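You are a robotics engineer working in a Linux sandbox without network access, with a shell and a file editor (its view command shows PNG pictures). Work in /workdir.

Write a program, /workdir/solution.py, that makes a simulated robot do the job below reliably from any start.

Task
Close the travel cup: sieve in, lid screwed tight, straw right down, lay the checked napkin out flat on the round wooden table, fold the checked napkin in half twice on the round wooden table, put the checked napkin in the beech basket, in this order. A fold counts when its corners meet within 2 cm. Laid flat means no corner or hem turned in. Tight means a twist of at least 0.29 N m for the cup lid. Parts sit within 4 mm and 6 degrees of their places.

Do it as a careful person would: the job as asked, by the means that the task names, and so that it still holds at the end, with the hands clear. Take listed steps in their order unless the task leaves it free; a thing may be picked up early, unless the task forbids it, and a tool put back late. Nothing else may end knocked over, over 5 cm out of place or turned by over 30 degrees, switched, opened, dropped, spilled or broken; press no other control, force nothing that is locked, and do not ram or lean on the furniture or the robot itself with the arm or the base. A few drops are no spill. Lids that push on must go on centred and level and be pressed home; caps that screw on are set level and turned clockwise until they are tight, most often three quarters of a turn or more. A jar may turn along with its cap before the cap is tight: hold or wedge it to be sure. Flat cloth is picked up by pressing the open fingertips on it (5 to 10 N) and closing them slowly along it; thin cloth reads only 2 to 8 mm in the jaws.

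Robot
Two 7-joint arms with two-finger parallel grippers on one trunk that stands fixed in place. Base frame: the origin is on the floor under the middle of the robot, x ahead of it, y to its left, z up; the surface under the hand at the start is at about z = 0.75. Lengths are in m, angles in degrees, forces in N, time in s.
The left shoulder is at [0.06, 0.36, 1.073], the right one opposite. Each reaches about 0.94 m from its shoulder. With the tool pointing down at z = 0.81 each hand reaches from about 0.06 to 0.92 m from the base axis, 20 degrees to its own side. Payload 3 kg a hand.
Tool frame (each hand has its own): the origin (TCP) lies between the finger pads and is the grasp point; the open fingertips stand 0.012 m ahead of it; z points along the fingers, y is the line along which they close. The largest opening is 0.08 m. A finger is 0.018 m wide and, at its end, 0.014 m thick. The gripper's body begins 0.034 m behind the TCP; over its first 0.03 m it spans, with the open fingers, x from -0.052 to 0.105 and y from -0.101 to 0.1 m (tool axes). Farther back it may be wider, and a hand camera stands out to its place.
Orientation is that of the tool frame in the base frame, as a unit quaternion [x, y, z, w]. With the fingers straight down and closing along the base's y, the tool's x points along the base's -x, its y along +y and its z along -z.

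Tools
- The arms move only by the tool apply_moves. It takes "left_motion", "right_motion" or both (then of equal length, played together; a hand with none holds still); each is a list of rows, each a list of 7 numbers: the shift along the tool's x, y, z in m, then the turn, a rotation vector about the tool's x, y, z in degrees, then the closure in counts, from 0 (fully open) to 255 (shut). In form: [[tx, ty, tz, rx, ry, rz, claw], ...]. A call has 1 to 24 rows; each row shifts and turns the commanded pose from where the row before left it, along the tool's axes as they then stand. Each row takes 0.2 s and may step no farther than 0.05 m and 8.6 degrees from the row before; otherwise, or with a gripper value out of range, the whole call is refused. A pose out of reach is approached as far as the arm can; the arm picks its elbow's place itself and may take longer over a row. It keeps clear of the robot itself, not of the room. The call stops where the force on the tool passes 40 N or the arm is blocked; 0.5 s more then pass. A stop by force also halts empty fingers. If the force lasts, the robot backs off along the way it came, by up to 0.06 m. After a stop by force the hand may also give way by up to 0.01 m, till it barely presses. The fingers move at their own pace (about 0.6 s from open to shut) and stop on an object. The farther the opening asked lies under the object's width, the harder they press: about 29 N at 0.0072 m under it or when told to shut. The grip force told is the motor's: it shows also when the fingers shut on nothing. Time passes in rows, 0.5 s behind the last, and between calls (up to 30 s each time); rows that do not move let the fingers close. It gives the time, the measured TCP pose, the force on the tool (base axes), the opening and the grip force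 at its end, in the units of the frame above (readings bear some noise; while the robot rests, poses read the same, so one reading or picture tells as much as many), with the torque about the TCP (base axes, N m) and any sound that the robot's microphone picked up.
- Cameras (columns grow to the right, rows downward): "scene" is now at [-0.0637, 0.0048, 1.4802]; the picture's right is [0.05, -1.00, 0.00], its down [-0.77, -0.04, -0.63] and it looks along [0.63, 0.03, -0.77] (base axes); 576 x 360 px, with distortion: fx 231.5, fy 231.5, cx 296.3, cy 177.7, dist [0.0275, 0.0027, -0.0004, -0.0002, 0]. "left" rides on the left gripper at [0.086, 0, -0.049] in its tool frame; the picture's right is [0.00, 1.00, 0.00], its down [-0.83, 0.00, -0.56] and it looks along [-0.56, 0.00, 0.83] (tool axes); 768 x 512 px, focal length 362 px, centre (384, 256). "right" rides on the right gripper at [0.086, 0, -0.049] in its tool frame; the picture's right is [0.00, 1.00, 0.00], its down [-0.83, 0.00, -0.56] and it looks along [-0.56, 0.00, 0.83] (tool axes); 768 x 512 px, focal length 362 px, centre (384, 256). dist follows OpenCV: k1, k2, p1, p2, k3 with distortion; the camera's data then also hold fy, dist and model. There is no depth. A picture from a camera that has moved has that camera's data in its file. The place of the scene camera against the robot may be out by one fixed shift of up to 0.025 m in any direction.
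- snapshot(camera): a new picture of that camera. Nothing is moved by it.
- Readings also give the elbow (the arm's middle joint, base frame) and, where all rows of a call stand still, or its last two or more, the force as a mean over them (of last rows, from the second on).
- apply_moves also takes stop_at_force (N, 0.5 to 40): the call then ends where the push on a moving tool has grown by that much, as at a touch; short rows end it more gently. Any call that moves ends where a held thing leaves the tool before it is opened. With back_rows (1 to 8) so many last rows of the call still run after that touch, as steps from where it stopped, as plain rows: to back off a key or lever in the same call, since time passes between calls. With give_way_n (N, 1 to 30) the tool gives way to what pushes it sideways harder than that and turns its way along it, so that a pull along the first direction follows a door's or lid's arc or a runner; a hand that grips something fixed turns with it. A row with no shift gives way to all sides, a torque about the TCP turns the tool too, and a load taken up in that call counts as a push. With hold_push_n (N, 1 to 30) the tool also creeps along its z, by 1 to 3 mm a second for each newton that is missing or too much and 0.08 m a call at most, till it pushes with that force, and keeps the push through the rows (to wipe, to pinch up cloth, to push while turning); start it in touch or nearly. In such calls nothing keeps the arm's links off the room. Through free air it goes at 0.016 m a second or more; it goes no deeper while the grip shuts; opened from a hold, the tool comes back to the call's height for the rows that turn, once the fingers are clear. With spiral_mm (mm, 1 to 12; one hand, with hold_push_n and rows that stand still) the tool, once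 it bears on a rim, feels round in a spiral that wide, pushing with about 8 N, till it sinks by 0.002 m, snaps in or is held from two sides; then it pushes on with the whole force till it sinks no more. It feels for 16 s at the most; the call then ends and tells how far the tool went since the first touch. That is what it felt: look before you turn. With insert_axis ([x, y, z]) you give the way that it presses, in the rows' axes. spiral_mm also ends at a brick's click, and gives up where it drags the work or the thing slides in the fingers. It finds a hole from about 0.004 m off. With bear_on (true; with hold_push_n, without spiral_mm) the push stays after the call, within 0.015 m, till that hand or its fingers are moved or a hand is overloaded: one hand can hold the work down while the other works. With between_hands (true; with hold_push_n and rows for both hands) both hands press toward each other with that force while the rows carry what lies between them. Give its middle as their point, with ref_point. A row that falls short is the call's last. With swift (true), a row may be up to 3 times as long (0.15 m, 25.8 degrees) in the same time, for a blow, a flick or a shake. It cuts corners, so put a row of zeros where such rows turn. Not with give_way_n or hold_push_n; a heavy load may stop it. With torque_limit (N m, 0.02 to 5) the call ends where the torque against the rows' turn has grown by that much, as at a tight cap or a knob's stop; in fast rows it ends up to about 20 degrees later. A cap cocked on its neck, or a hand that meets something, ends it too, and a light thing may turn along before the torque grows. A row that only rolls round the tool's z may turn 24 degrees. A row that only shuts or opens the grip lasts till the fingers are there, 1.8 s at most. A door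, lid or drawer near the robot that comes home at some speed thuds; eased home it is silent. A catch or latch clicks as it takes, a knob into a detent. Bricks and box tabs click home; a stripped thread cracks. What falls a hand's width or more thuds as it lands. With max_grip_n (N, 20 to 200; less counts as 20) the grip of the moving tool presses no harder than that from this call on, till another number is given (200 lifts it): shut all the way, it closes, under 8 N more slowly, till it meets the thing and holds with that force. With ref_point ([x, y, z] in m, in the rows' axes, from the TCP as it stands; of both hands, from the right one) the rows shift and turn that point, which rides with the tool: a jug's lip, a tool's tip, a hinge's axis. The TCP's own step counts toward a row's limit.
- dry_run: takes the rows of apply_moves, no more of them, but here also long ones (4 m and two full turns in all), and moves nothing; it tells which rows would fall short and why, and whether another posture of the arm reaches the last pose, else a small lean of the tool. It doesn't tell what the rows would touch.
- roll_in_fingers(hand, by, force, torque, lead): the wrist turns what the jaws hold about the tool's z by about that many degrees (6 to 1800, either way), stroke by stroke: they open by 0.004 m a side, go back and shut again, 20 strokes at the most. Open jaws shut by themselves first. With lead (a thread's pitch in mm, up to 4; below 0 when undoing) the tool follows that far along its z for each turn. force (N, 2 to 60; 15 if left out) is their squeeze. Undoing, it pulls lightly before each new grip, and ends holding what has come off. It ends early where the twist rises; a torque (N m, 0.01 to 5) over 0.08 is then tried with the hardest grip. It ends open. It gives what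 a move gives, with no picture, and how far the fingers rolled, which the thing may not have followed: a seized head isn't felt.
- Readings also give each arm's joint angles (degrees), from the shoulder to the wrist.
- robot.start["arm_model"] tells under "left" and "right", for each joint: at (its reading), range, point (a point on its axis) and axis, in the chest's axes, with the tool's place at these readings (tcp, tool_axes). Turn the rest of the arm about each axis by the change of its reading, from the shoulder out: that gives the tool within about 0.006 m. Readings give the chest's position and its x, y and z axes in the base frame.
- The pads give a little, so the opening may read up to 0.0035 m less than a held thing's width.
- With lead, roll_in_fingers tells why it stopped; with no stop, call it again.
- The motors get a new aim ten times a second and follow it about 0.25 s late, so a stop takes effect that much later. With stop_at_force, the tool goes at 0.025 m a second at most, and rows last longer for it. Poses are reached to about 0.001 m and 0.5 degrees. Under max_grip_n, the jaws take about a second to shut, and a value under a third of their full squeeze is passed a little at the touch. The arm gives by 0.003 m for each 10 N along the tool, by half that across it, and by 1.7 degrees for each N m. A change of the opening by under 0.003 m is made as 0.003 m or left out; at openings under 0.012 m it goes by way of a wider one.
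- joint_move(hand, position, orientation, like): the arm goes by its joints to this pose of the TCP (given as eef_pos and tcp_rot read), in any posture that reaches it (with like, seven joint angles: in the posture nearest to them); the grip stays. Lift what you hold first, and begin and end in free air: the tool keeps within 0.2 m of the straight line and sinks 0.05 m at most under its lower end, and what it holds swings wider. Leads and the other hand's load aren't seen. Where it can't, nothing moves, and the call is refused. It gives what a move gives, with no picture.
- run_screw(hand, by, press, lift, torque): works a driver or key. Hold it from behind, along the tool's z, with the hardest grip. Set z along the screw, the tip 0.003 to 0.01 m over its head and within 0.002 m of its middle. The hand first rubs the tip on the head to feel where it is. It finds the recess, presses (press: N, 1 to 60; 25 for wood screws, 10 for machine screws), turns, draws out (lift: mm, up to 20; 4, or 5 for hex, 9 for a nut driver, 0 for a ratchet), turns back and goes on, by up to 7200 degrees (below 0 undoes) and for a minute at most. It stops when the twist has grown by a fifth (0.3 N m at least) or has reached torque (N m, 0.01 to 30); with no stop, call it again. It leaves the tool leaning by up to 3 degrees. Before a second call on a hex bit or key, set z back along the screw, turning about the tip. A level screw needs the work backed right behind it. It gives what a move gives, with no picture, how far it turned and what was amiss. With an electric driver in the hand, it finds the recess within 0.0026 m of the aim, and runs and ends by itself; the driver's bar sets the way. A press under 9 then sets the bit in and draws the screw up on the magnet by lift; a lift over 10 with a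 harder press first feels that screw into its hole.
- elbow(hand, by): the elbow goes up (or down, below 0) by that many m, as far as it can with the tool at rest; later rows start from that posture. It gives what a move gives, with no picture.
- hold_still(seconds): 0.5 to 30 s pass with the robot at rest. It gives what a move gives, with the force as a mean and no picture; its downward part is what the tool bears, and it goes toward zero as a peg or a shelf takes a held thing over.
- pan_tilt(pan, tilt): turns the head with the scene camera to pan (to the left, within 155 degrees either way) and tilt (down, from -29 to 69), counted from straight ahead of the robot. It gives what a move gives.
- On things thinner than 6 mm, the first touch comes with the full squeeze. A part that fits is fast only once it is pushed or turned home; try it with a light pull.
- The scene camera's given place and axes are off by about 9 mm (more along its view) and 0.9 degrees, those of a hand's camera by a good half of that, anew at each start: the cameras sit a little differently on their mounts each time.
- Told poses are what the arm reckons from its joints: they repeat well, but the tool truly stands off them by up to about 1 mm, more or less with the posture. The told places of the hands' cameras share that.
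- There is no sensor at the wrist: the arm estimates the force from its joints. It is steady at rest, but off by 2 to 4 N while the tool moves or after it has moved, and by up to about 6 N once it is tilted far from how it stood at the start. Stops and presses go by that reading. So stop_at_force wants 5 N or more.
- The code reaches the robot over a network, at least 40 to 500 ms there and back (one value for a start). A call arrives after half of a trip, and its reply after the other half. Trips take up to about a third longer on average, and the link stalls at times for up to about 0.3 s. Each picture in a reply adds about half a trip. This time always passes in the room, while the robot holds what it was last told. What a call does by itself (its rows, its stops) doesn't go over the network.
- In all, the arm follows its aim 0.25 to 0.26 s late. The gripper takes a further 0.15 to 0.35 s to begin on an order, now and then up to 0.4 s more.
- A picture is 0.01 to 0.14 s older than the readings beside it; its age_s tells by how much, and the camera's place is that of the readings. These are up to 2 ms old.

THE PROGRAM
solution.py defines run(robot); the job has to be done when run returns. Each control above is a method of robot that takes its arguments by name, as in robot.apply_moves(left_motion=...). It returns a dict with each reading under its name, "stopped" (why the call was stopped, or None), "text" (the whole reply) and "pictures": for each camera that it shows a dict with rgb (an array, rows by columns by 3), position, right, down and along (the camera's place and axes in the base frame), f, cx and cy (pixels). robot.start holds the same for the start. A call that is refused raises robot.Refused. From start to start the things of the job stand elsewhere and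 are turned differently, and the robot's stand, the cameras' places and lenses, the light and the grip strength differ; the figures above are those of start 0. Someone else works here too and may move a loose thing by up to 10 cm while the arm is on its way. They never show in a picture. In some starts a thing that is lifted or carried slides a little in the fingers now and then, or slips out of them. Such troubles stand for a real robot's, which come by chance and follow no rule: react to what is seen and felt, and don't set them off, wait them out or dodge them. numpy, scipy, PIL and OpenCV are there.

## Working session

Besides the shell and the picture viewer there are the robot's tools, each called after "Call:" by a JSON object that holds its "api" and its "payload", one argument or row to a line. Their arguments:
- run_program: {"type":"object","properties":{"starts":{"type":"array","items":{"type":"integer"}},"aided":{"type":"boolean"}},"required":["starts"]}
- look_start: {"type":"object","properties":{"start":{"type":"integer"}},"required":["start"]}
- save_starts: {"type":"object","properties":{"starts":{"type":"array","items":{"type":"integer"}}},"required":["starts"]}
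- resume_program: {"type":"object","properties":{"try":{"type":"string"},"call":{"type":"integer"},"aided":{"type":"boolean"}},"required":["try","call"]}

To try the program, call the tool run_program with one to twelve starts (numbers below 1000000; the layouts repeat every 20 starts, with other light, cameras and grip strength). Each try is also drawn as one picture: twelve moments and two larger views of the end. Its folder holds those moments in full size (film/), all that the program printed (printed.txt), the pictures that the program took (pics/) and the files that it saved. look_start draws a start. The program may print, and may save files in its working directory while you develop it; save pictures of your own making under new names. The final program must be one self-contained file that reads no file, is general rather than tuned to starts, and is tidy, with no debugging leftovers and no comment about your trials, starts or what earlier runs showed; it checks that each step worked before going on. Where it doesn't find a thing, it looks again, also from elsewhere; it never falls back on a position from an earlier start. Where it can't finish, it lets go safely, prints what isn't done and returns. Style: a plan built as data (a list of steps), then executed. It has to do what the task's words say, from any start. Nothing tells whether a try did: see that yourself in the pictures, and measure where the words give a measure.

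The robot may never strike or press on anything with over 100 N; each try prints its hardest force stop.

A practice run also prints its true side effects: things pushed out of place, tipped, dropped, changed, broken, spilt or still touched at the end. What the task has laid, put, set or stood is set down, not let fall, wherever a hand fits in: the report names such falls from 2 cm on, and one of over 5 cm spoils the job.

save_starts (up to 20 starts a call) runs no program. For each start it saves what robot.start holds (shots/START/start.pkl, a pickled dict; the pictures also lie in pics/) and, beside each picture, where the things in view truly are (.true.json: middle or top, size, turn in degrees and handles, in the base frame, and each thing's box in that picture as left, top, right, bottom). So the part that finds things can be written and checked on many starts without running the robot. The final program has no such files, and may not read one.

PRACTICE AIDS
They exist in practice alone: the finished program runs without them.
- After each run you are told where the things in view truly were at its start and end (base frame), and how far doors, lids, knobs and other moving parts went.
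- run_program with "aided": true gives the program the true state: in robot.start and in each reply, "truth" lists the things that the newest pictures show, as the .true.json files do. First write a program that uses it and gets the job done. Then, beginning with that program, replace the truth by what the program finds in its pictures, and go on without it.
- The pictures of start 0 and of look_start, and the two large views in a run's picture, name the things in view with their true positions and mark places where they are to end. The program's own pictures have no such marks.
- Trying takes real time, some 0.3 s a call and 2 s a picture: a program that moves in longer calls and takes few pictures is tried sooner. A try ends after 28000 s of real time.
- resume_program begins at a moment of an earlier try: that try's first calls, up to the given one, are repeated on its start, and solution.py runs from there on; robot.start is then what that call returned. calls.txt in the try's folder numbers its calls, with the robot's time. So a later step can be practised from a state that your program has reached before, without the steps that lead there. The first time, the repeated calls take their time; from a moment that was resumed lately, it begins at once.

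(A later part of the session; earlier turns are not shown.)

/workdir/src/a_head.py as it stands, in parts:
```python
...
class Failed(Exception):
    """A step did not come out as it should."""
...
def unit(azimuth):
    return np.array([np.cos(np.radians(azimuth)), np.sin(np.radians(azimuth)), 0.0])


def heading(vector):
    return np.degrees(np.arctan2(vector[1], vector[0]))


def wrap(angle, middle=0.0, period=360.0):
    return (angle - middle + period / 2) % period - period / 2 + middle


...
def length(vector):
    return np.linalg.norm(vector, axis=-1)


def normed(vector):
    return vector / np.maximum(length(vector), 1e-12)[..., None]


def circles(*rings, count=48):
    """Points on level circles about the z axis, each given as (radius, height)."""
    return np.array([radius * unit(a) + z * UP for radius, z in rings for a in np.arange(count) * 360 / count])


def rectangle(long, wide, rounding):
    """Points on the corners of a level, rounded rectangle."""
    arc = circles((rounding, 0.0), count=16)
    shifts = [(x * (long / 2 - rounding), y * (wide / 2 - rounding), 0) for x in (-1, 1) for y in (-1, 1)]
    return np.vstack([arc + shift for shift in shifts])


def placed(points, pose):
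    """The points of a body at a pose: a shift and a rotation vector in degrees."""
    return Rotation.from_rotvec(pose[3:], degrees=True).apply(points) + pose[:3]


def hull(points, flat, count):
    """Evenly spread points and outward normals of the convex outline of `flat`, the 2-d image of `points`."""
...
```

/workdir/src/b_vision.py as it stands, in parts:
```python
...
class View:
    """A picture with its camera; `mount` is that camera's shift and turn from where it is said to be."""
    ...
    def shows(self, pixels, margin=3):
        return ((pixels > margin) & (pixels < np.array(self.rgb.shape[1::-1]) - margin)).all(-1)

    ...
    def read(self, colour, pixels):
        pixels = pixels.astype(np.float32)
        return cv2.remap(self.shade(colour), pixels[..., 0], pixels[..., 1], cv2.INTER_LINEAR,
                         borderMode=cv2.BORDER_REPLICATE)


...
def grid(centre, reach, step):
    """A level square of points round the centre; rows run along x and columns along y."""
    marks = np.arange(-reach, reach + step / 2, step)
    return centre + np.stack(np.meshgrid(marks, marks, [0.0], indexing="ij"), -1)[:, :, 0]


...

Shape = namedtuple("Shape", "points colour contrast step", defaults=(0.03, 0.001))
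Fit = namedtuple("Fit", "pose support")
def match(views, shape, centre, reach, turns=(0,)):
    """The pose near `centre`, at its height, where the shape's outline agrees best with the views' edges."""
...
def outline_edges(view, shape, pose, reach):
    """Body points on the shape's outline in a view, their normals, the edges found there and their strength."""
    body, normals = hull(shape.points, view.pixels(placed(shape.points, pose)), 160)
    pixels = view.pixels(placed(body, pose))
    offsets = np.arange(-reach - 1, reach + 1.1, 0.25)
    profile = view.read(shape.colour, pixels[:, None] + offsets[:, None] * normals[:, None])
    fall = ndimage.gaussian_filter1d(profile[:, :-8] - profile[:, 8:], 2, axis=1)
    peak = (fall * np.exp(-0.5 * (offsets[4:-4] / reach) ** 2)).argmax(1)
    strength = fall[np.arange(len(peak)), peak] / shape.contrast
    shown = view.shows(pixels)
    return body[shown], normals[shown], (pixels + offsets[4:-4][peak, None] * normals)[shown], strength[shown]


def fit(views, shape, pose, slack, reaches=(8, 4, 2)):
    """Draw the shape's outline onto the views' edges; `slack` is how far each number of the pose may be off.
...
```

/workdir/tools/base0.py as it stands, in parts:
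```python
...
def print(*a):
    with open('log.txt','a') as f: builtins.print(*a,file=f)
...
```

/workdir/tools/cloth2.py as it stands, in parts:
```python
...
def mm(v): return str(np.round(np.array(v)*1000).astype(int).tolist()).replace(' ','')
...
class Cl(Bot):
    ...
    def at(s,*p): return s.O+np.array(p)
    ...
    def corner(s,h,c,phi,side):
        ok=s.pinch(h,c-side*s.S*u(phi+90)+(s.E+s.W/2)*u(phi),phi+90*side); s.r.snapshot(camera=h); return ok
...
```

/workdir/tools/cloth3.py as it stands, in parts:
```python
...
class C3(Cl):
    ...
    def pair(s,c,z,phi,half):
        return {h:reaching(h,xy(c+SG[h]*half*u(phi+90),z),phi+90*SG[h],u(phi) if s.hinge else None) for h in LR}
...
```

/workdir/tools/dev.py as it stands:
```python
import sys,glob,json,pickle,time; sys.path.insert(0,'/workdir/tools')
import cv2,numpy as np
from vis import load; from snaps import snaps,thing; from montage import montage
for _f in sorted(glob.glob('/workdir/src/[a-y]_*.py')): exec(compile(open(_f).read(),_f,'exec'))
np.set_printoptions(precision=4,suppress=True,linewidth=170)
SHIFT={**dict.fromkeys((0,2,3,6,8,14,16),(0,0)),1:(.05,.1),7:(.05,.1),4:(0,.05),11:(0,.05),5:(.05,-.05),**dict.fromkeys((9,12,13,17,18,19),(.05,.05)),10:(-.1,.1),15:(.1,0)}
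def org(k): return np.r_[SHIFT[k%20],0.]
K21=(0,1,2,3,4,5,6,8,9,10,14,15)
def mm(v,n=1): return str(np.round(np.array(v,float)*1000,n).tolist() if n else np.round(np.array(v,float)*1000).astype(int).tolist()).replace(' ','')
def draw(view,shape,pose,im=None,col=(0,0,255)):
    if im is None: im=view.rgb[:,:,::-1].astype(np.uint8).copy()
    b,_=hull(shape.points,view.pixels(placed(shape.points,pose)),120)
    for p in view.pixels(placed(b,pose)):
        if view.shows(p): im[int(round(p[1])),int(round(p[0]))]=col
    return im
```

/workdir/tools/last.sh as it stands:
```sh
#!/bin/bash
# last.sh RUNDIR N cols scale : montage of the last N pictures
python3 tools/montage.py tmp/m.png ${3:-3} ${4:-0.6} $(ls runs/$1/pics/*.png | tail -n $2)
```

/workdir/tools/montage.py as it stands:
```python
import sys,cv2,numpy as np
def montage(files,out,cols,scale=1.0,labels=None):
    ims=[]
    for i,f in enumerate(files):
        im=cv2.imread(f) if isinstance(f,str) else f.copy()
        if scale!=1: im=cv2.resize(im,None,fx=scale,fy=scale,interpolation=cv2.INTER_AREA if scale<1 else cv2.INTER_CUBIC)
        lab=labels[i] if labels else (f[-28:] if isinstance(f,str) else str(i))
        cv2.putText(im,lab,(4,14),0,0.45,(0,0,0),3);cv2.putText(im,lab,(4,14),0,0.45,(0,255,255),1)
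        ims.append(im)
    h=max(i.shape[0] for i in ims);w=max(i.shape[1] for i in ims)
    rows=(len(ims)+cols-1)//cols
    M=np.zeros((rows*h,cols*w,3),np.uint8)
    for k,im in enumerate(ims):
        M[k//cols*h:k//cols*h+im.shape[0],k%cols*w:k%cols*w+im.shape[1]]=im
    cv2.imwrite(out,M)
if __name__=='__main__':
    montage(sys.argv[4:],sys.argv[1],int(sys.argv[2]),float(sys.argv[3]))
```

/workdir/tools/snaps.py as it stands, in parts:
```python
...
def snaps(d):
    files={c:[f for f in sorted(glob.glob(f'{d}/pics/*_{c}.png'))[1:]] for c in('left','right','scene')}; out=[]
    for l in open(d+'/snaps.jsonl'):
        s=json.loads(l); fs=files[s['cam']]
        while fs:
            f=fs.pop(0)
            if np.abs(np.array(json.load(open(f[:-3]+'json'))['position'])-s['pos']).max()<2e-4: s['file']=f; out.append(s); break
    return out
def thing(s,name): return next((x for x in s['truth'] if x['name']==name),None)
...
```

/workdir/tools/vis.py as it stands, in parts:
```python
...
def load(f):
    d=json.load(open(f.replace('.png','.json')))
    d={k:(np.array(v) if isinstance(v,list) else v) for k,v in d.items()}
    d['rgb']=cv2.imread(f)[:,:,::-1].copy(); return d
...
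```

View /workdir/tmp/m.png

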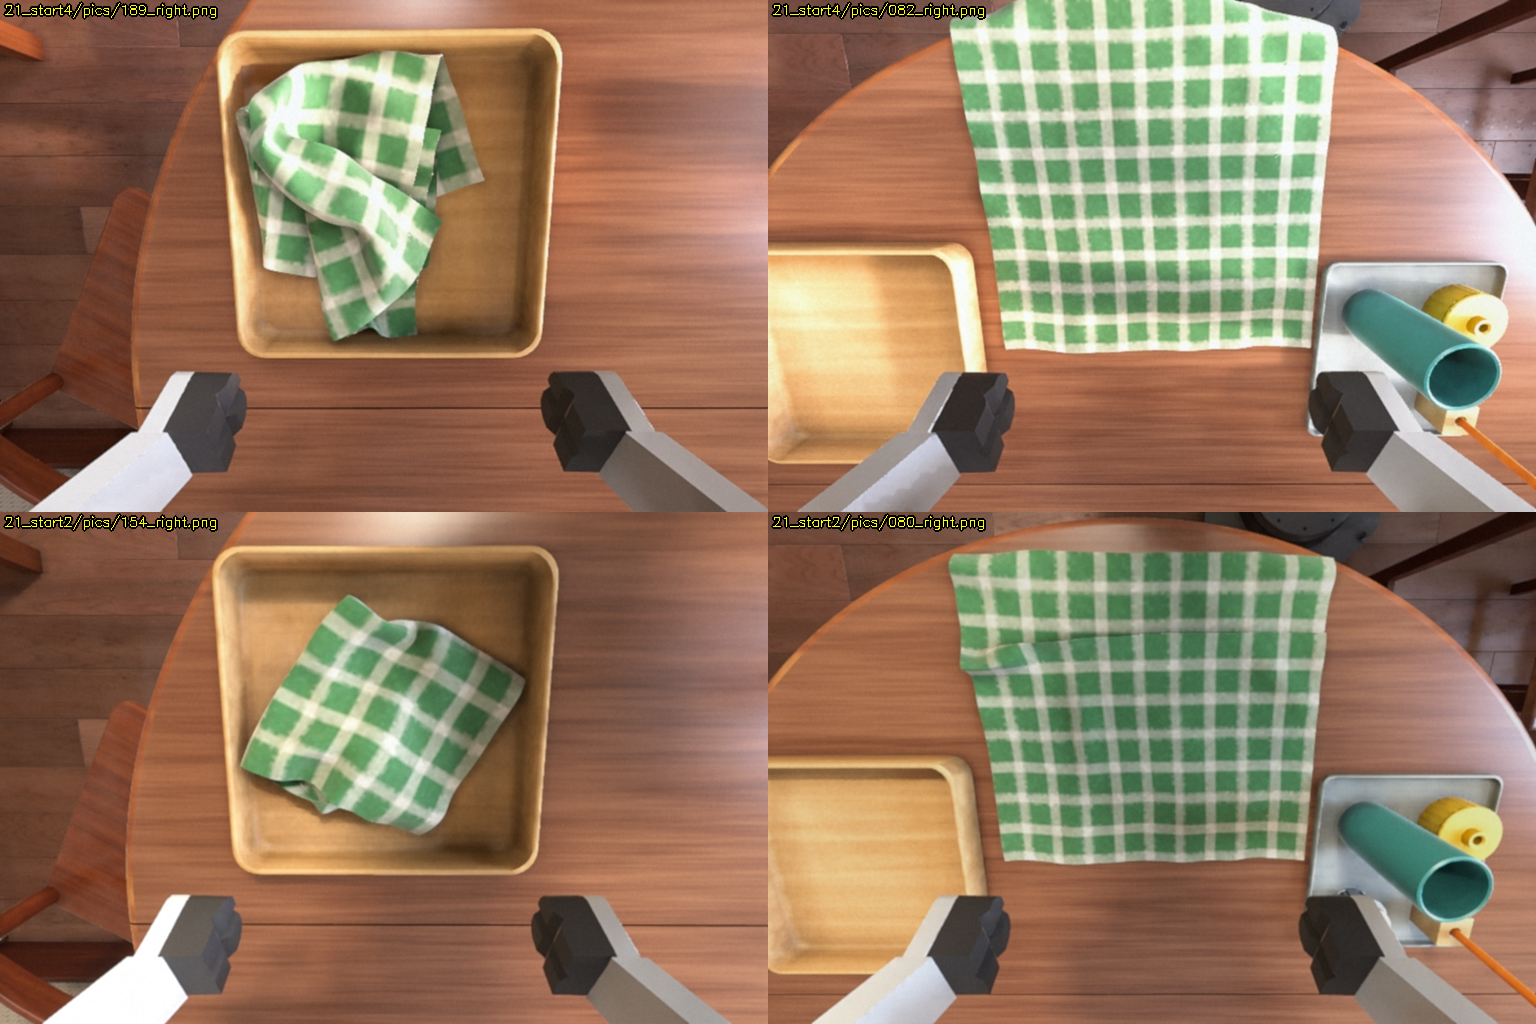

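```bash
cd /workdir && python3 - <<'E'
s=open('src/b_vision.py').read()
old=s[s.index("    body, normals = hull(shape.points, view.pixels(placed(shape.points, pose)), 160)"):s.index("    offsets = np.arange(-reach - 1")]
new='''    below = placed(shape.points, pose) - view.position
    body, outward = hull(shape.points, below[:, :2] / np.maximum(-below[:, 2:], 0.005), shape.samples)
    points = placed(body, pose)
    pixels = view.pixels(points)
    along = view.pixels(points + 1e-4 * outward @ [[0, 1, 0], [-1, 0, 0]]) - pixels
    normals = normed(along @ [[0, 1], [-1, 0]])
'''
s=s.replace(old,new).replace('"points colour contrast step", defaults=(0.03, 0.001)','"points colour contrast step samples", defaults=(0.03, 0.001, 160)')
open('src/b_vision.py','w').write(s)
E
cat > src/c_things.py <<'E'

# ---------------------------------------------------------------- the rigid things

TRAY_FLOOR = TABLE + 0.004
TABLE_RADIUS = 0.48
CUP_HEIGHT, SIEVE_HEIGHT, LID_SKIRT, LID_HEIGHT, STRAW_LENGTH = 0.120, 0.039, 0.030, 0.040, 0.190

# The pose of a thing is that of the middle of its rim or top.
SHAPES = {
    "cup": Shape(circles((0.0237, 0.0)), dark),
    "sieve": Shape(circles((0.019, 0.0)), dark),
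    "lid": Shape(circles((0.0305, 0.0), (0.0305, -LID_SKIRT)), yellow, 0.02),
    "straw": Shape(circles((0.004, 0.0), (0.004, -0.14), count=12), orange),
    "tray": Shape(np.vstack([rectangle(0.202, 0.182, 0.01), rectangle(0.198, 0.178, 0.01) - 0.011 * UP]),
                  grey, 0.03, 0.002),
    "basket": Shape(rectangle(0.232, 0.232, 0.02), pale, 0.015, 0.002),
    "table": Shape(circles((TABLE_RADIUS, 0.0), count=240), light, 0.02, 0.004, 900),
}
STANDING = {"cup": TRAY_FLOOR + CUP_HEIGHT, "sieve": TRAY_FLOOR + SIEVE_HEIGHT, "lid": TRAY_FLOOR + LID_SKIRT,
            "straw": TRAY_FLOOR + STRAW_LENGTH, "tray": TABLE + 0.011, "basket": TABLE + 0.038, "table": TABLE}
TURNS = {"tray": range(-90, 90, 3), "basket": range(-45, 45, 3)}


def find(views, name, near, reach, z=None):
    """The fit of a thing that stands upright within `reach` of a place, with its top at z."""
    shape, centre = SHAPES[name], at(near, STANDING[name] if z is None else z)
    if name == "straw":
        ground, votes = grid(centre, reach, 0.002), 0
        for view, depth in itertools.product(views, np.arange(0.005, 0.14, 0.01)):
            pixels = view.pixels(ground - depth * UP)
            votes = votes + view.shows(pixels) * np.clip(view.read(orange, pixels), 0, 0.1)
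        pose = np.r_[ground[np.unravel_index(votes.argmax(), votes.shape)], 0, 0, 0]
        return fit(views, shape, pose, [0.005, 0.005, 0.0, 1, 1, 0], (3, 2))
    pose = match(views, shape, centre, reach, TURNS.get(name, (0,)))
    return fit(views, shape, pose, [0.005, 0.005, 0.0, 0, 0, 3 * (name in TURNS)])


def blob(view, colour, level, z):
    """Where the biggest patch of a colour lies within the arms' reach, if there is one."""
    ground = grid(at((0.6, 0.0), z), 0.7, 0.005)
    pixels = view.pixels(ground)
    patch = view.shows(pixels) & (view.read(colour, pixels) > level) & (length(ground[..., :2]) < 1.0)
    labels, count = ndimage.label(ndimage.binary_dilation(patch, iterations=3))
    sizes = ndimage.sum(patch, labels, range(1, count + 1))
    return ground[patch & (labels == 1 + sizes.argmax())].mean(0) if count and sizes.max() > 20 else None

E
cat > tmp/v7.py <<'E'
import sys; sys.path.insert(0,'tools'); from dev import *
out=pickle.load(open('tmp/cal021b.pkl','rb'))
TR={'cup':(.611,-.141),'sieve':(.708,-.143),'lid':(.611,-.054),'straw':(.711,-.056),'tray':(.656,-.101),'basket':(.651,-.656),'table':(.833,-.381)}
for k in range(20):
    c=View(load(f'shots/{k}/pics/000_scene.png')); a,b=blob(c,teal,0.06,0.81),blob(c,green,0.05,0.765)
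    print(k,None if a is None else mm((a-org(k))[:2]-TR['cup'],0),None if b is None else mm((b-org(k))[:2]-(.548,-.385),0),end=' | ')
print()
for k in K21:
    S=snaps(f'runs/021_start{k}'); V=[View(load(s['file']),out[k,'right']) for s in S if s['tag']=='cal' and s['cam']=='right']; O=org(k)
    B=[View(load(s['file']),out[k,'right']) for s in S if s['tag'] in('basket','draped') and s['cam']=='right']
    print(k,end=' '); t=time.time()
    for n in TR:
        f=find(V+B*(n in('basket','table')),n,O+((.6,-.15,0) if n not in('basket','table') else (.55,-.38,0)),.2 if n not in('basket','table') else .5)
        print(n[:3],mm(f.pose[:2]-O[:2]-TR[n]),np.round(f.pose[3:][f.pose[3:]!=0],1).tolist() or '',round(f.support.mean(),2),end=' ')
    print(round(time.time()-t,1))
E
python3 tmp/v7.py
```

```text
0 [39,-15] [-8,-67] | 1 [19,-19] [-25,-53] | 2 [-2,-8] [-50,-43] | 3 [18,11] [-28,-16] | 4 [39,19] [-18,-33] | 5 [5,-5] [-48,-47] | 6 [12,13] [-47,-33] | 7 [10,-8] [-36,-52] | 8 [-14,4] [-57,-27] | 9 [26,14] [-18,-24] | 10 [17,19] [-32,-26] | 11 [19,14] [-24,-26] | 12 [17,11] [-24,-19] | 13 [-7,-10] [-51,-66] | 14 [-6,17] [-51,-11] | 15 [-2,2] [-55,-24] | 16 [-2,-1] [-44,-32] | 17 [21,-20] [-33,-63] | 18 [-6,39] [-49,15] | 19 [-14,17] [-59,-25] | 
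0 cup [-0.6,-0.8]  0.91 sie [-0.7,-1.1]  0.77 lid [-0.5,-0.4]  0.68 str [0.2,-0.7] [0.0, 0.4] 0.51 tra [-0.6,-1.1] [0.1] 0.76 bas [-0.5,-1.6] [-0.0] 0.32 tab [-24.4,8.0]  0.29 1.4
1 cup [-0.9,0.6]  0.94 sie [-1.2,0.6]  0.86 lid [-1.4,1.5]  0.57 str [-1.8,0.4] [0.1, -0.2] 0.59 tra [-1.2,0.9] [0.1] 0.77 bas [-0.3,0.8] [0.0] 0.36 tab [-23.4,13.1]  0.34 1.4
2 cup [0.1,0.6]  0.94 sie [-0.0,0.5]  0.86 lid [0.1,1.6]  0.59 str [-0.7,-0.1] [0.2, -0.3] 0.67 tra [0.0,0.6] [0.1] 0.78 bas [-0.3,0.1] [-0.1] 0.36 tab [-25.4,8.8]  0.27 1.4
3 cup [-0.5,-0.1]  0.95 sie [-0.4,-0.1]  0.83 lid [-0.4,0.9]  0.58 str [-0.5,-0.9] [0.2, -0.1] 0.64 tra [-0.5,0.1] [0.0] 0.77 bas [0.0,-0.3] [-0.1] 0.35 tab [21.2,-25.8]  0.16 1.4
4 cup [0.6,0.5]  0.89 sie [1.1,0.0]  0.81 lid [1.1,1.5]  0.47 str [1.1,0.2] [0.1, 0.2] 0.58 tra [1.0,0.2] [0.0] 0.76 bas [1.0,-0.8] [0.1] 0.34 tab [-24.8,8.3]  0.3 1.4
5 cup [-0.3,-0.2]  0.94 sie [-0.4,-0.3]  0.87 lid [-0.6,0.7]  0.68 str [0.9,0.3] [-0.2, 0.5] 0.7 tra [-0.7,-0.3] [0.1] 0.81 bas [0.2,-0.5] [0.1] 0.41 tab [-26.6,7.9]  0.27 1.3
6 cup [0.1,0.0]  0.98 sie [-0.2,0.1]  0.91 lid [-0.1,0.9]  0.6 str [-0.5,-0.9] [0.1, -0.1] 0.67 tra [0.1,0.4] [0.0] 0.77 bas [0.6,-0.2] [-0.1] 0.27 tab [-18.3,18.1]  0.42 1.3
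8 cup [0.1,0.6]  0.93 sie [0.0,0.2]  0.82 lid [-0.0,1.1]  0.57 str [0.8,0.4] [-0.1, 0.4] 0.66 tra [-0.0,0.5] [0.0] 0.74 bas [0.3,0.3] [-0.1] 0.36 tab [-15.0,21.7]  0.32 1.4
9 cup [-0.6,-0.5]  0.99 sie [-0.5,-1.0]  0.9 lid [-0.9,0.3]  0.59 str [-0.8,-1.0] [0.1, -0.3] 0.68 tra [-0.9,-0.8] [-0.1] 0.79 bas [-0.8,-0.0] [0.3] 0.24 tab [-29.0,3.8]  0.25 1.4
10 cup [0.4,-0.7]  0.97 sie [0.4,-0.7]  0.84 lid [0.4,0.2]  0.69 str [1.1,-0.4] [-0.1, 0.3] 0.63 tra [0.4,-0.6] [0.0] 0.79 bas [0.7,-0.7] [-0.1] 0.34 tab [-27.3,2.4]  0.24 1.4
14 cup [0.5,0.1]  0.99 sie [0.5,0.1]  0.86 lid [0.5,1.0]  0.55 str [1.4,0.4] [-0.2, 0.4] 0.64 tra [0.5,0.1] [0.1] 0.75 bas [1.2,0.2] [0.0] 0.37 tab [-24.6,9.5]  0.27 1.4
15 cup [0.5,-0.2]  0.92 sie [0.4,-0.3]  0.87 lid [0.7,0.9]  0.66 str [-0.3,-1.4] [0.3, -0.3] 0.73 tra [0.6,0.2] [-0.0] 0.74 bas [-0.2,-0.2] [-0.2] 0.41 tab [-25.0,9.9]  0.27 1.4
```

```bash
cd /workdir && cat > tmp/v8.py <<'E'
import sys; sys.path.insert(0,'tools'); from dev import *
out=pickle.load(open('tmp/cal021b.pkl','rb'))
for k in K21[::3]:
    S=snaps(f'runs/021_start{k}'); V=[View(load(s['file']),out[k,'right']) for s in S if s['tag'] in('cal','basket','draped') and s['cam']=='right']; O=org(k)
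    res=[]
    for r in (.49,.495,.5,.505,.51,.515):
        SHAPES['table']=Shape(circles((r, 0.0), count=240), light, 0.02, 0.004, 900)
        f=find(V,'table',O+(.55,-.38,0),.5); res.append((r,mm(f.pose[:2]-O[:2]-(.833,-.381)),round(float(f.support.mean()),2)))
    print(k,res)
E
python3 tmp/v8.py
```

```text
0 [(0.49, '[-12.4,8.3]', 0.39), (0.495, '[-8.4,4.9]', 0.43), (0.5, '[-4.9,0.8]', 0.57), (0.505, '[0.0,-1.4]', 0.75), (0.51, '[5.2,-3.5]', 0.45), (0.515, '[10.1,-5.6]', 0.39)]
3 [(0.49, '[-13.5,9.6]', 0.35), (0.495, '[-9.1,6.7]', 0.43), (0.5, '[-6.4,2.0]', 0.53), (0.505, '[-0.8,0.1]', 0.77), (0.51, '[3.1,-3.5]', 0.55), (0.515, '[6.9,-7.0]', 0.46)]
6 [(0.49, '[-12.7,9.4]', 0.46), (0.495, '[-8.3,6.4]', 0.53), (0.5, '[-4.6,2.6]', 0.72), (0.505, '[0.2,0.0]', 0.8), (0.51, '[3.9,-3.8]', 0.57), (0.515, '[6.8,-8.2]', 0.57)]
10 [(0.49, '[-12.3,9.0]', 0.41), (0.495, '[-8.4,5.6]', 0.47), (0.5, '[-5.2,1.0]', 0.53), (0.505, '[0.3,-0.8]', 0.78), (0.51, '[4.8,-3.7]', 0.62), (0.515, '[8.8,-7.2]', 0.47)]
```

```bash
cd /workdir && sed -i 's/^TABLE_RADIUS = 0.48/TABLE_RADIUS = 0.505/' src/c_things.py && cat > src/d_napkin.py <<'E'

# ---------------------------------------------------------------- the napkin

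NAPKIN = 0.33
CHECK = NAPKIN / 10
STRIPE = 0.0105

Corner = namedtuple("Corner", "tip inward white_hems doubt")


class Napkin:
    """The napkin as one view shows it: its outline at height z, counter-clockwise in 1 mm steps."""

    def __init__(self, view, near, others=(), z=TABLE + 0.001):
        self.view, self.z = view, z
        ground = grid(at(near, z), 0.35, 0.001)
        pixels = view.pixels(ground)
        free = view.shows(pixels).astype(np.uint8)
        for points in others:
            cells = (view.points(view.pixels(points), z) - ground[0, 0])[:, 1::-1] / 0.001
            cv2.fillConvexPoly(free, cv2.convexHull(cells.astype(np.int32)), 0)
        checks = cv2.morphologyEx(free & (view.read(green, pixels) > 0.035), cv2.MORPH_OPEN, np.ones((3, 3)))
        if checks.sum() < 1500:
            raise Failed("the napkin is not in view")
        away, tone = cv2.distanceTransform(1 - checks, cv2.DIST_L2, 5), view.read(pale, pixels)
        wood = np.median(tone[(free > 0) & (away > 18) & (away < 40)])
        cloth = ndimage.binary_fill_holes((free > 0) & (away < 17) & (tone > wood + 0.035))
        labels, count = ndimage.label(cv2.morphologyEx(cloth.astype(np.uint8), cv2.MORPH_OPEN, np.ones((2, 2))))
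        cloth = labels == 1 + np.argmax(ndimage.sum(checks, labels, range(1, count + 1)))
        rim = max(cv2.findContours(cloth.astype(np.uint8), cv2.RETR_EXTERNAL, cv2.CHAIN_APPROX_NONE)[0], key=len)
        rim = ndimage.gaussian_filter1d(ground[rim[:, 0, 1], rim[:, 0, 0]], 1.0, axis=0, mode="wrap")
        run = np.r_[0, np.cumsum(length(np.diff(rim, axis=0)))]
        self.outline = np.stack([np.interp(np.arange(0, run[-1], 0.001), run, column) for column in rim.T], 1)
        self.area, self.middle = cloth.sum() * 1e-6, ground[cloth].mean(0)
        self.whole = view.shows(view.pixels(self.outline), 6).all()
        self.green_level = 0.45 * np.median(view.read(green, pixels)[cloth & (checks > 0)])
        labels, count = ndimage.label(ndimage.binary_erosion(cloth & self.is_green(ground), iterations=2))
        sizes = np.bincount(labels.ravel())[1:]
        self.checks = int(np.sum((sizes > 130) & (sizes < 650)))

    def is_green(self, points):
        return self.view.read(green, self.view.pixels(points)) > self.green_level

    def corners(self):
        """The napkin's own corners that lie open: square, sharp, and with the checks running along their hems."""
        outline, found = self.outline, []
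        ahead, behind = np.roll(outline, -15, 0) - outline, np.roll(outline, 15, 0) - outline
        angles = (heading(behind.T) - heading(ahead.T)) % 360
        for i in np.nonzero((angles == ndimage.minimum_filter1d(angles, 31, mode="wrap")) & (angles < 130))[0]:
            hems = [outline[(i + way * np.arange(4, 26)) % len(outline)] for way in (1, -1)]
            ways = [np.linalg.svd(hem - hem.mean(0))[2][0] for hem in hems]
            ways = [way * np.sign(way @ (hem.mean(0) - outline[i])) for way, hem in zip(ways, hems)]
            back = np.linalg.lstsq(np.stack([ways[0], -ways[1]], 1), hems[1].mean(0) - hems[0].mean(0), rcond=None)[0]
            tip = hems[0].mean(0) + back[0] * ways[0]
            s, t = np.meshgrid(*[np.arange(0.003, 0.029, 0.001)] * 2)
            seen = self.is_green(tip + s[..., None] * ways[0] + t[..., None] * ways[1])
            bands = {True: lambda d: d > STRIPE, False: lambda d: d < CHECK - STRIPE}
            wrong, white = min((np.mean(seen != (bands[a](s) & bands[b](t))), a + b) for a in bands for b in bands)
            doubt = wrong + abs(ways[0] @ ways[1]) / 2 + 30 * length(outline - tip).min()
            found.append(Corner(tip, heading(ways[0] + ways[1]), white, doubt))
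        return sorted(found, key=lambda corner: corner.doubt)

    def edge(self, point, outward, band=0.008):
        """The outline's farthest place from `point` in a direction."""
        offsets = self.outline - point
        near = (np.abs(offsets @ np.cross(UP, outward)) < band) & (offsets @ outward > 0)
        if not near.any():
            raise Failed("the napkin does not lie where it should")
        return at(point + np.percentile(offsets[near] @ outward, 75) * outward, self.z)

    def quad(self, azimuth):
        """Where the four sides meet: far left, far right, near right and near left, looking along the azimuth."""
        box = cv2.minAreaRect((self.outline[:, :2] * 1000).astype(np.float32))
        forward, lines = wrap(box[2], azimuth, 90), []
        for side in range(4):
            outward, along = unit(forward + 90 - 90 * side), unit(forward - 90 * side)
            out, run = self.outline @ outward, self.outline @ along
            keep = (np.abs(run - (run.max() + run.min()) / 2) < 0.42 * np.ptp(run)) & (out > self.middle @ outward)
            slope, offset = np.polyfit(run[keep], out[keep], 1)
            lines.append(np.r_[(outward - slope * along)[:2], offset])
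        pairs = np.array([[lines[side], lines[(side + 1) % 4]] for side in range(4)])
        return np.array([at(np.linalg.solve(pair[:, :2], pair[:, 2]), self.z) for pair in pairs])

E
cat > tmp/v9.py <<'E'
import sys; sys.path.insert(0,'tools'); from dev import *
out=pickle.load(open('tmp/cal021b.pkl','rb'))
def others(O): return [placed(SHAPES['tray'].points*1.02,np.r_[O+(.656,-.101,.761),0,0,0]),placed(np.vstack([rectangle(.237,.237,.02),rectangle(.23,.23,.02)-.038*UP]),np.r_[O+(.651,-.656,.788),0,0,0]),placed(circles((.033,0),(.033,-.14)),np.r_[O+(.611,-.141,.893),0,0,0])]
if __name__=='__main__':
  for k in K21:
    S=[s for s in snaps(f'runs/021_start{k}') if s['cam']=='right']; O=org(k)
    for s in [S[0],S[5]]+[s for s in S if s['tag']=='']:
        v=View(load(s['file']),out[k,'right']); N=Napkin(v,O+(.55,-.38,0),others(O)); x=thing(s,'checked napkin'); T=np.array(x['own_corners']); r=[]
        for c in N.corners():
            i=length((T-c.tip)[:,:2]).argmin(); d=length((T[i]-c.tip)[:2])
            if c.doubt<.6 or d<.008: r.append(f"{'ABCD'[i] if d<.008 else '?'}{c.white_hems}:{c.doubt:.2f}"+(mm((c.tip-T[i])[:2],0) if d<.008 else ''))
        print(k if s is S[0] else '|',' '.join(r),end=' ')
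    print()
E
python3 tmp/v9.py; python3 -c "import scipy,cv2;print(scipy.__version__,cv2.__version__)"
```

```text
0 D1:0.18[0,2] B1:0.22[1,-1] C0:0.39[3,-4] A2:0.53[1,5] ?1:0.53 ?2:0.55 ?2:0.56 | B1:0.12[0,-1] ?1:0.38 ?2:0.40 D1:0.43[-3,-2] C0:0.43[1,5] A2:0.46[-1,6] | B1:0.12[0,0] C0:0.17[0,-1] D1:0.17[0,1] ?2:0.59 | B1:0.13[0,-1] C0:0.14[0,-1] ?2:0.51 
1 D1:0.20[0,4] B1:0.29[1,1] C0:0.35[3,-1] ?1:0.53 | B1:0.15[0,1] C0:0.30[1,5] D1:0.45[-4,1] A2:0.49[-1,6] | B1:0.13[0,1] C0:0.17[0,0] D1:0.20[0,4] | C0:0.12[0,1] B1:0.15[-1,1] 
2 D1:0.21[1,4] B1:0.25[1,1] C0:0.34[3,-1] ?2:0.57 ?1:0.59 | B1:0.14[1,0] C0:0.35[3,4] ?1:0.41 D1:0.45[-4,0] ?2:0.51 | B1:0.13[1,0] C0:0.18[1,-1] D1:0.19[1,4] ?1:0.44 ?2:0.50 | C0:0.14[1,0] B1:0.15[1,-1] 
3 D1:0.15[-1,1] B1:0.21[1,-1] C0:0.35[2,-3] ?1:0.55 ?2:0.55 ?2:0.58 A2:0.63[3,3] | B1:0.14[0,0] C0:0.34[1,5] A2:0.39[-1,8] ?1:0.40 ?2:0.41 D1:0.43[-5,1] | B1:0.10[1,0] D1:0.16[0,3] C0:0.18[1,-1] | B1:0.13[1,0] C0:0.14[0,-1] ?2:0.49 ?2:0.56 
4 D1:0.21[0,2] B1:0.22[2,-2] C0:0.36[4,-4] ?1:0.59 | B1:0.16[2,0] C0:0.32[2,4] A2:0.43[0,7] ?2:0.45 D1:0.47[-4,-1] | B1:0.11[3,0] D1:0.19[1,3] C0:0.23[1,-2] ?2:0.59 ?2:0.59 | B1:0.14[3,1] C0:0.17[2,-1] ?2:0.59 
5 D1:0.19[0,2] B1:0.27[1,-1] C0:0.35[3,-4] ?1:0.57 | B1:0.16[1,-1] ?1:0.37 C0:0.41[2,5] A2:0.47[-1,6] ?1:0.50 D1:0.51[-6,-2] | B1:0.14[0,-1] C0:0.17[0,-2] D1:0.21[-1,3] ?1:0.49 | C0:0.14[0,-1] B1:0.15[0,-1] ?2:0.45 
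6 D1:0.19[0,2] B1:0.24[1,0] C0:0.30[3,-1] ?1:0.51 ?2:0.56 ?2:0.59 A2:0.67[4,2] | B1:0.12[1,0] C0:0.29[2,4] ?1:0.37 ?1:0.44 A2:0.44[0,6] D1:0.48[-4,-1] | B1:0.12[1,0] D1:0.16[1,3] C0:0.16[1,-1] | C0:0.12[2,-1] B1:0.14[0,-1] ?2:0.51 
8 D1:0.17[0,2] B1:0.20[1,0] C0:0.44[3,-3] ?2:0.52 ?2:0.54 A2:0.59[3,3] | B1:0.12[1,0] C0:0.31[2,4] ?1:0.32 D1:0.40[-4,0] ?2:0.48 | B1:0.09[1,0] D1:0.17[1,3] C0:0.23[1,-1] ?2:0.57 | B1:0.13[1,0] C0:0.17[1,0] ?2:0.43 
9 D1:0.19[-1,2] B1:0.20[0,-2] C0:0.30[1,-3] A2:0.54[2,3] ?2:0.58 | B1:0.15[0,-1] A2:0.37[-1,6] C0:0.44[0,5] D1:0.47[-6,-1] | B1:0.09[0,-2] D1:0.18[-1,3] C0:0.26[0,-4] ?2:0.46 | B1:0.16[1,-1] C0:0.19[0,-1] 
10 D1:0.17[0,1] B1:0.21[2,-2] C0:0.34[4,-3] ?2:0.59 A2:0.63[4,2] | B1:0.15[2,-1] ?1:0.35 D1:0.42[-3,0] C0:0.42[2,5] ?2:0.49 | B1:0.12[2,-1] D1:0.19[1,3] C0:0.22[1,-2] ?2:0.56 ?2:0.56 | B1:0.16[1,-1] C0:0.20[2,-1] ?2:0.51 
14 D1:0.21[1,2] B1:0.27[3,-1] C0:0.34[4,-4] ?1:0.53 | B1:0.14[2,0] C0:0.31[3,4] ?1:0.43 ?1:0.45 D1:0.45[-4,0] A2:0.47[1,6] | B1:0.14[2,-1] D1:0.18[1,3] C0:0.18[2,-1] | B1:0.13[2,0] C0:0.15[1,-1] ?2:0.51 
15 D1:0.19[1,3] B1:0.25[2,0] C0:0.31[3,-2] ?2:0.55 ?1:0.57 A2:0.59[3,4] | B1:0.15[1,0] C0:0.31[2,4] D1:0.46[-4,1] A2:0.49[0,7] | B1:0.12[1,0] C0:0.17[1,-1] D1:0.19[0,4] | C0:0.13[0,0] B1:0.16[1,-1] ?2:0.38 
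1.16.1 4.12.0
```

```bash
cd /workdir && cat > tmp/v10.py <<'E'
import sys; sys.path.insert(0,'tools'); sys.path.insert(0,'tmp'); from dev import *
from v9 import others,out
for k in K21:
    S=[s for s in snaps(f'runs/021_start{k}') if s['cam']=='right']; O=org(k)
    print(k,end=' ')
    for s in [s for s in S if s['tag'] in('flat','before1','fold1')]:
        v=View(load(s['file']),out[k,'right']); N=Napkin(v,O+(.55,-.38,0),others(O)); x=thing(s,'checked napkin'); T=np.array(x['own_corners']); Q=N.quad(0)
        sides=length(Q-np.roll(Q,-1,0))
        if s['tag']=='fold1': print(s['tag'],f"{N.area/.33**2:.3f}",N.checks,mm(sides,0),mm([(T[3]-T[0])[:2],(T[2]-T[1])[:2]],0),end=' ')
        else: print(s['tag'],x['lies_open'],f"{N.area/.33**2:.3f}",N.checks,mm(sides,0),mm(length((Q-T)[:,:2]),0),end=' | ')
    print()
E
python3 tmp/v10.py; tools/last.sh 031_start9 20 4 0.5
```

```text
0 flat 0.99 1.019 100 [328,337,331,334] [1,7,2,4] | before1 0.96 1.009 96 [324,331,338,331] [1,6,10,24] | fold1 0.543 48 [351,169,344,170] [[25,-24],[-6,-25]] 
1 flat 0.98 1.038 100 [326,340,336,342] [1,7,6,8] | before1 0.96 0.991 97 [324,326,341,324] [3,6,9,14] | fold1 0.547 50 [358,178,313,178] [[-6,-5],[-3,-10]] 
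2 flat 0.97 1.029 100 [325,343,335,334] [1,7,7,3] | before1 0.88 0.938 91 [321,313,345,299] [2,6,12,6] | fold1 0.549 50 [391,176,260,216] [[-8,-3],[-2,-7]] 
3 flat 0.99 1.025 100 [327,337,333,335] [1,8,0,4] | before1 0.91 0.948 93 [324,292,341,329] [4,6,1,18] | fold1 0.538 50 [359,169,311,178] [[-7,-7],[-4,-8]] 
4 flat 1.0 1.038 100 [329,339,335,337] [3,10,2,3] | before1 0.96 1.006 97 [326,331,341,325] [3,8,6,17] | fold1 0.539 50 [346,170,335,172] [[-7,-5],[-2,-8]] 
5 flat 0.98 1.045 100 [326,348,336,337] [1,6,12,4] | before1 0.91 0.972 94 [324,296,343,340] [4,6,4,22] | fold1 0.544 50 [348,170,332,175] [[-2,-8],[-4,-12]] 
6 flat 1.0 1.021 100 [326,337,332,334] [0,8,1,2] | before1 0.96 0.980 94 [323,325,339,317] [0,6,5,10] | 
8 flat 1.0 1.026 100 [329,336,332,337] [4,7,1,2] | before1 0.89 0.924 90 [323,303,342,300] [4,5,6,5] | fold1 0.532 50 [345,169,329,172] [[-6,-5],[-1,-9]] 
9 flat 0.98 1.047 100 [328,344,336,342] [2,6,8,9] | before1 0.89 0.944 90 [323,309,346,305] [1,5,10,12] | fold1 0.553 50 [344,174,339,178] [[-6,-5],[-6,-8]] 
10 flat 0.99 1.043 100 [328,342,334,343] [3,7,5,7] | before1 0.96 0.851 80 [326,281,338,274] [2,4,43,42] | fold1 0.525 50 [344,157,339,176] [[-6,-4],[-6,-10]] 
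14 flat 0.99 1.024 99 [329,337,331,334] [3,6,1,3] | before1 0.91 0.948 93 [325,288,339,335] [5,7,1,18] | fold1 0.538 50 [414,178,220,221] [[-6,-8],[-4,-11]] 
15 flat 0.99 1.038 100 [327,343,334,339] [3,6,4,5] | before1 0.89 0.937 90 [323,298,343,312] [2,5,7,10] | fold1 0.537 50 [347,170,333,171] [[-4,-7],[-6,-12]] 
```

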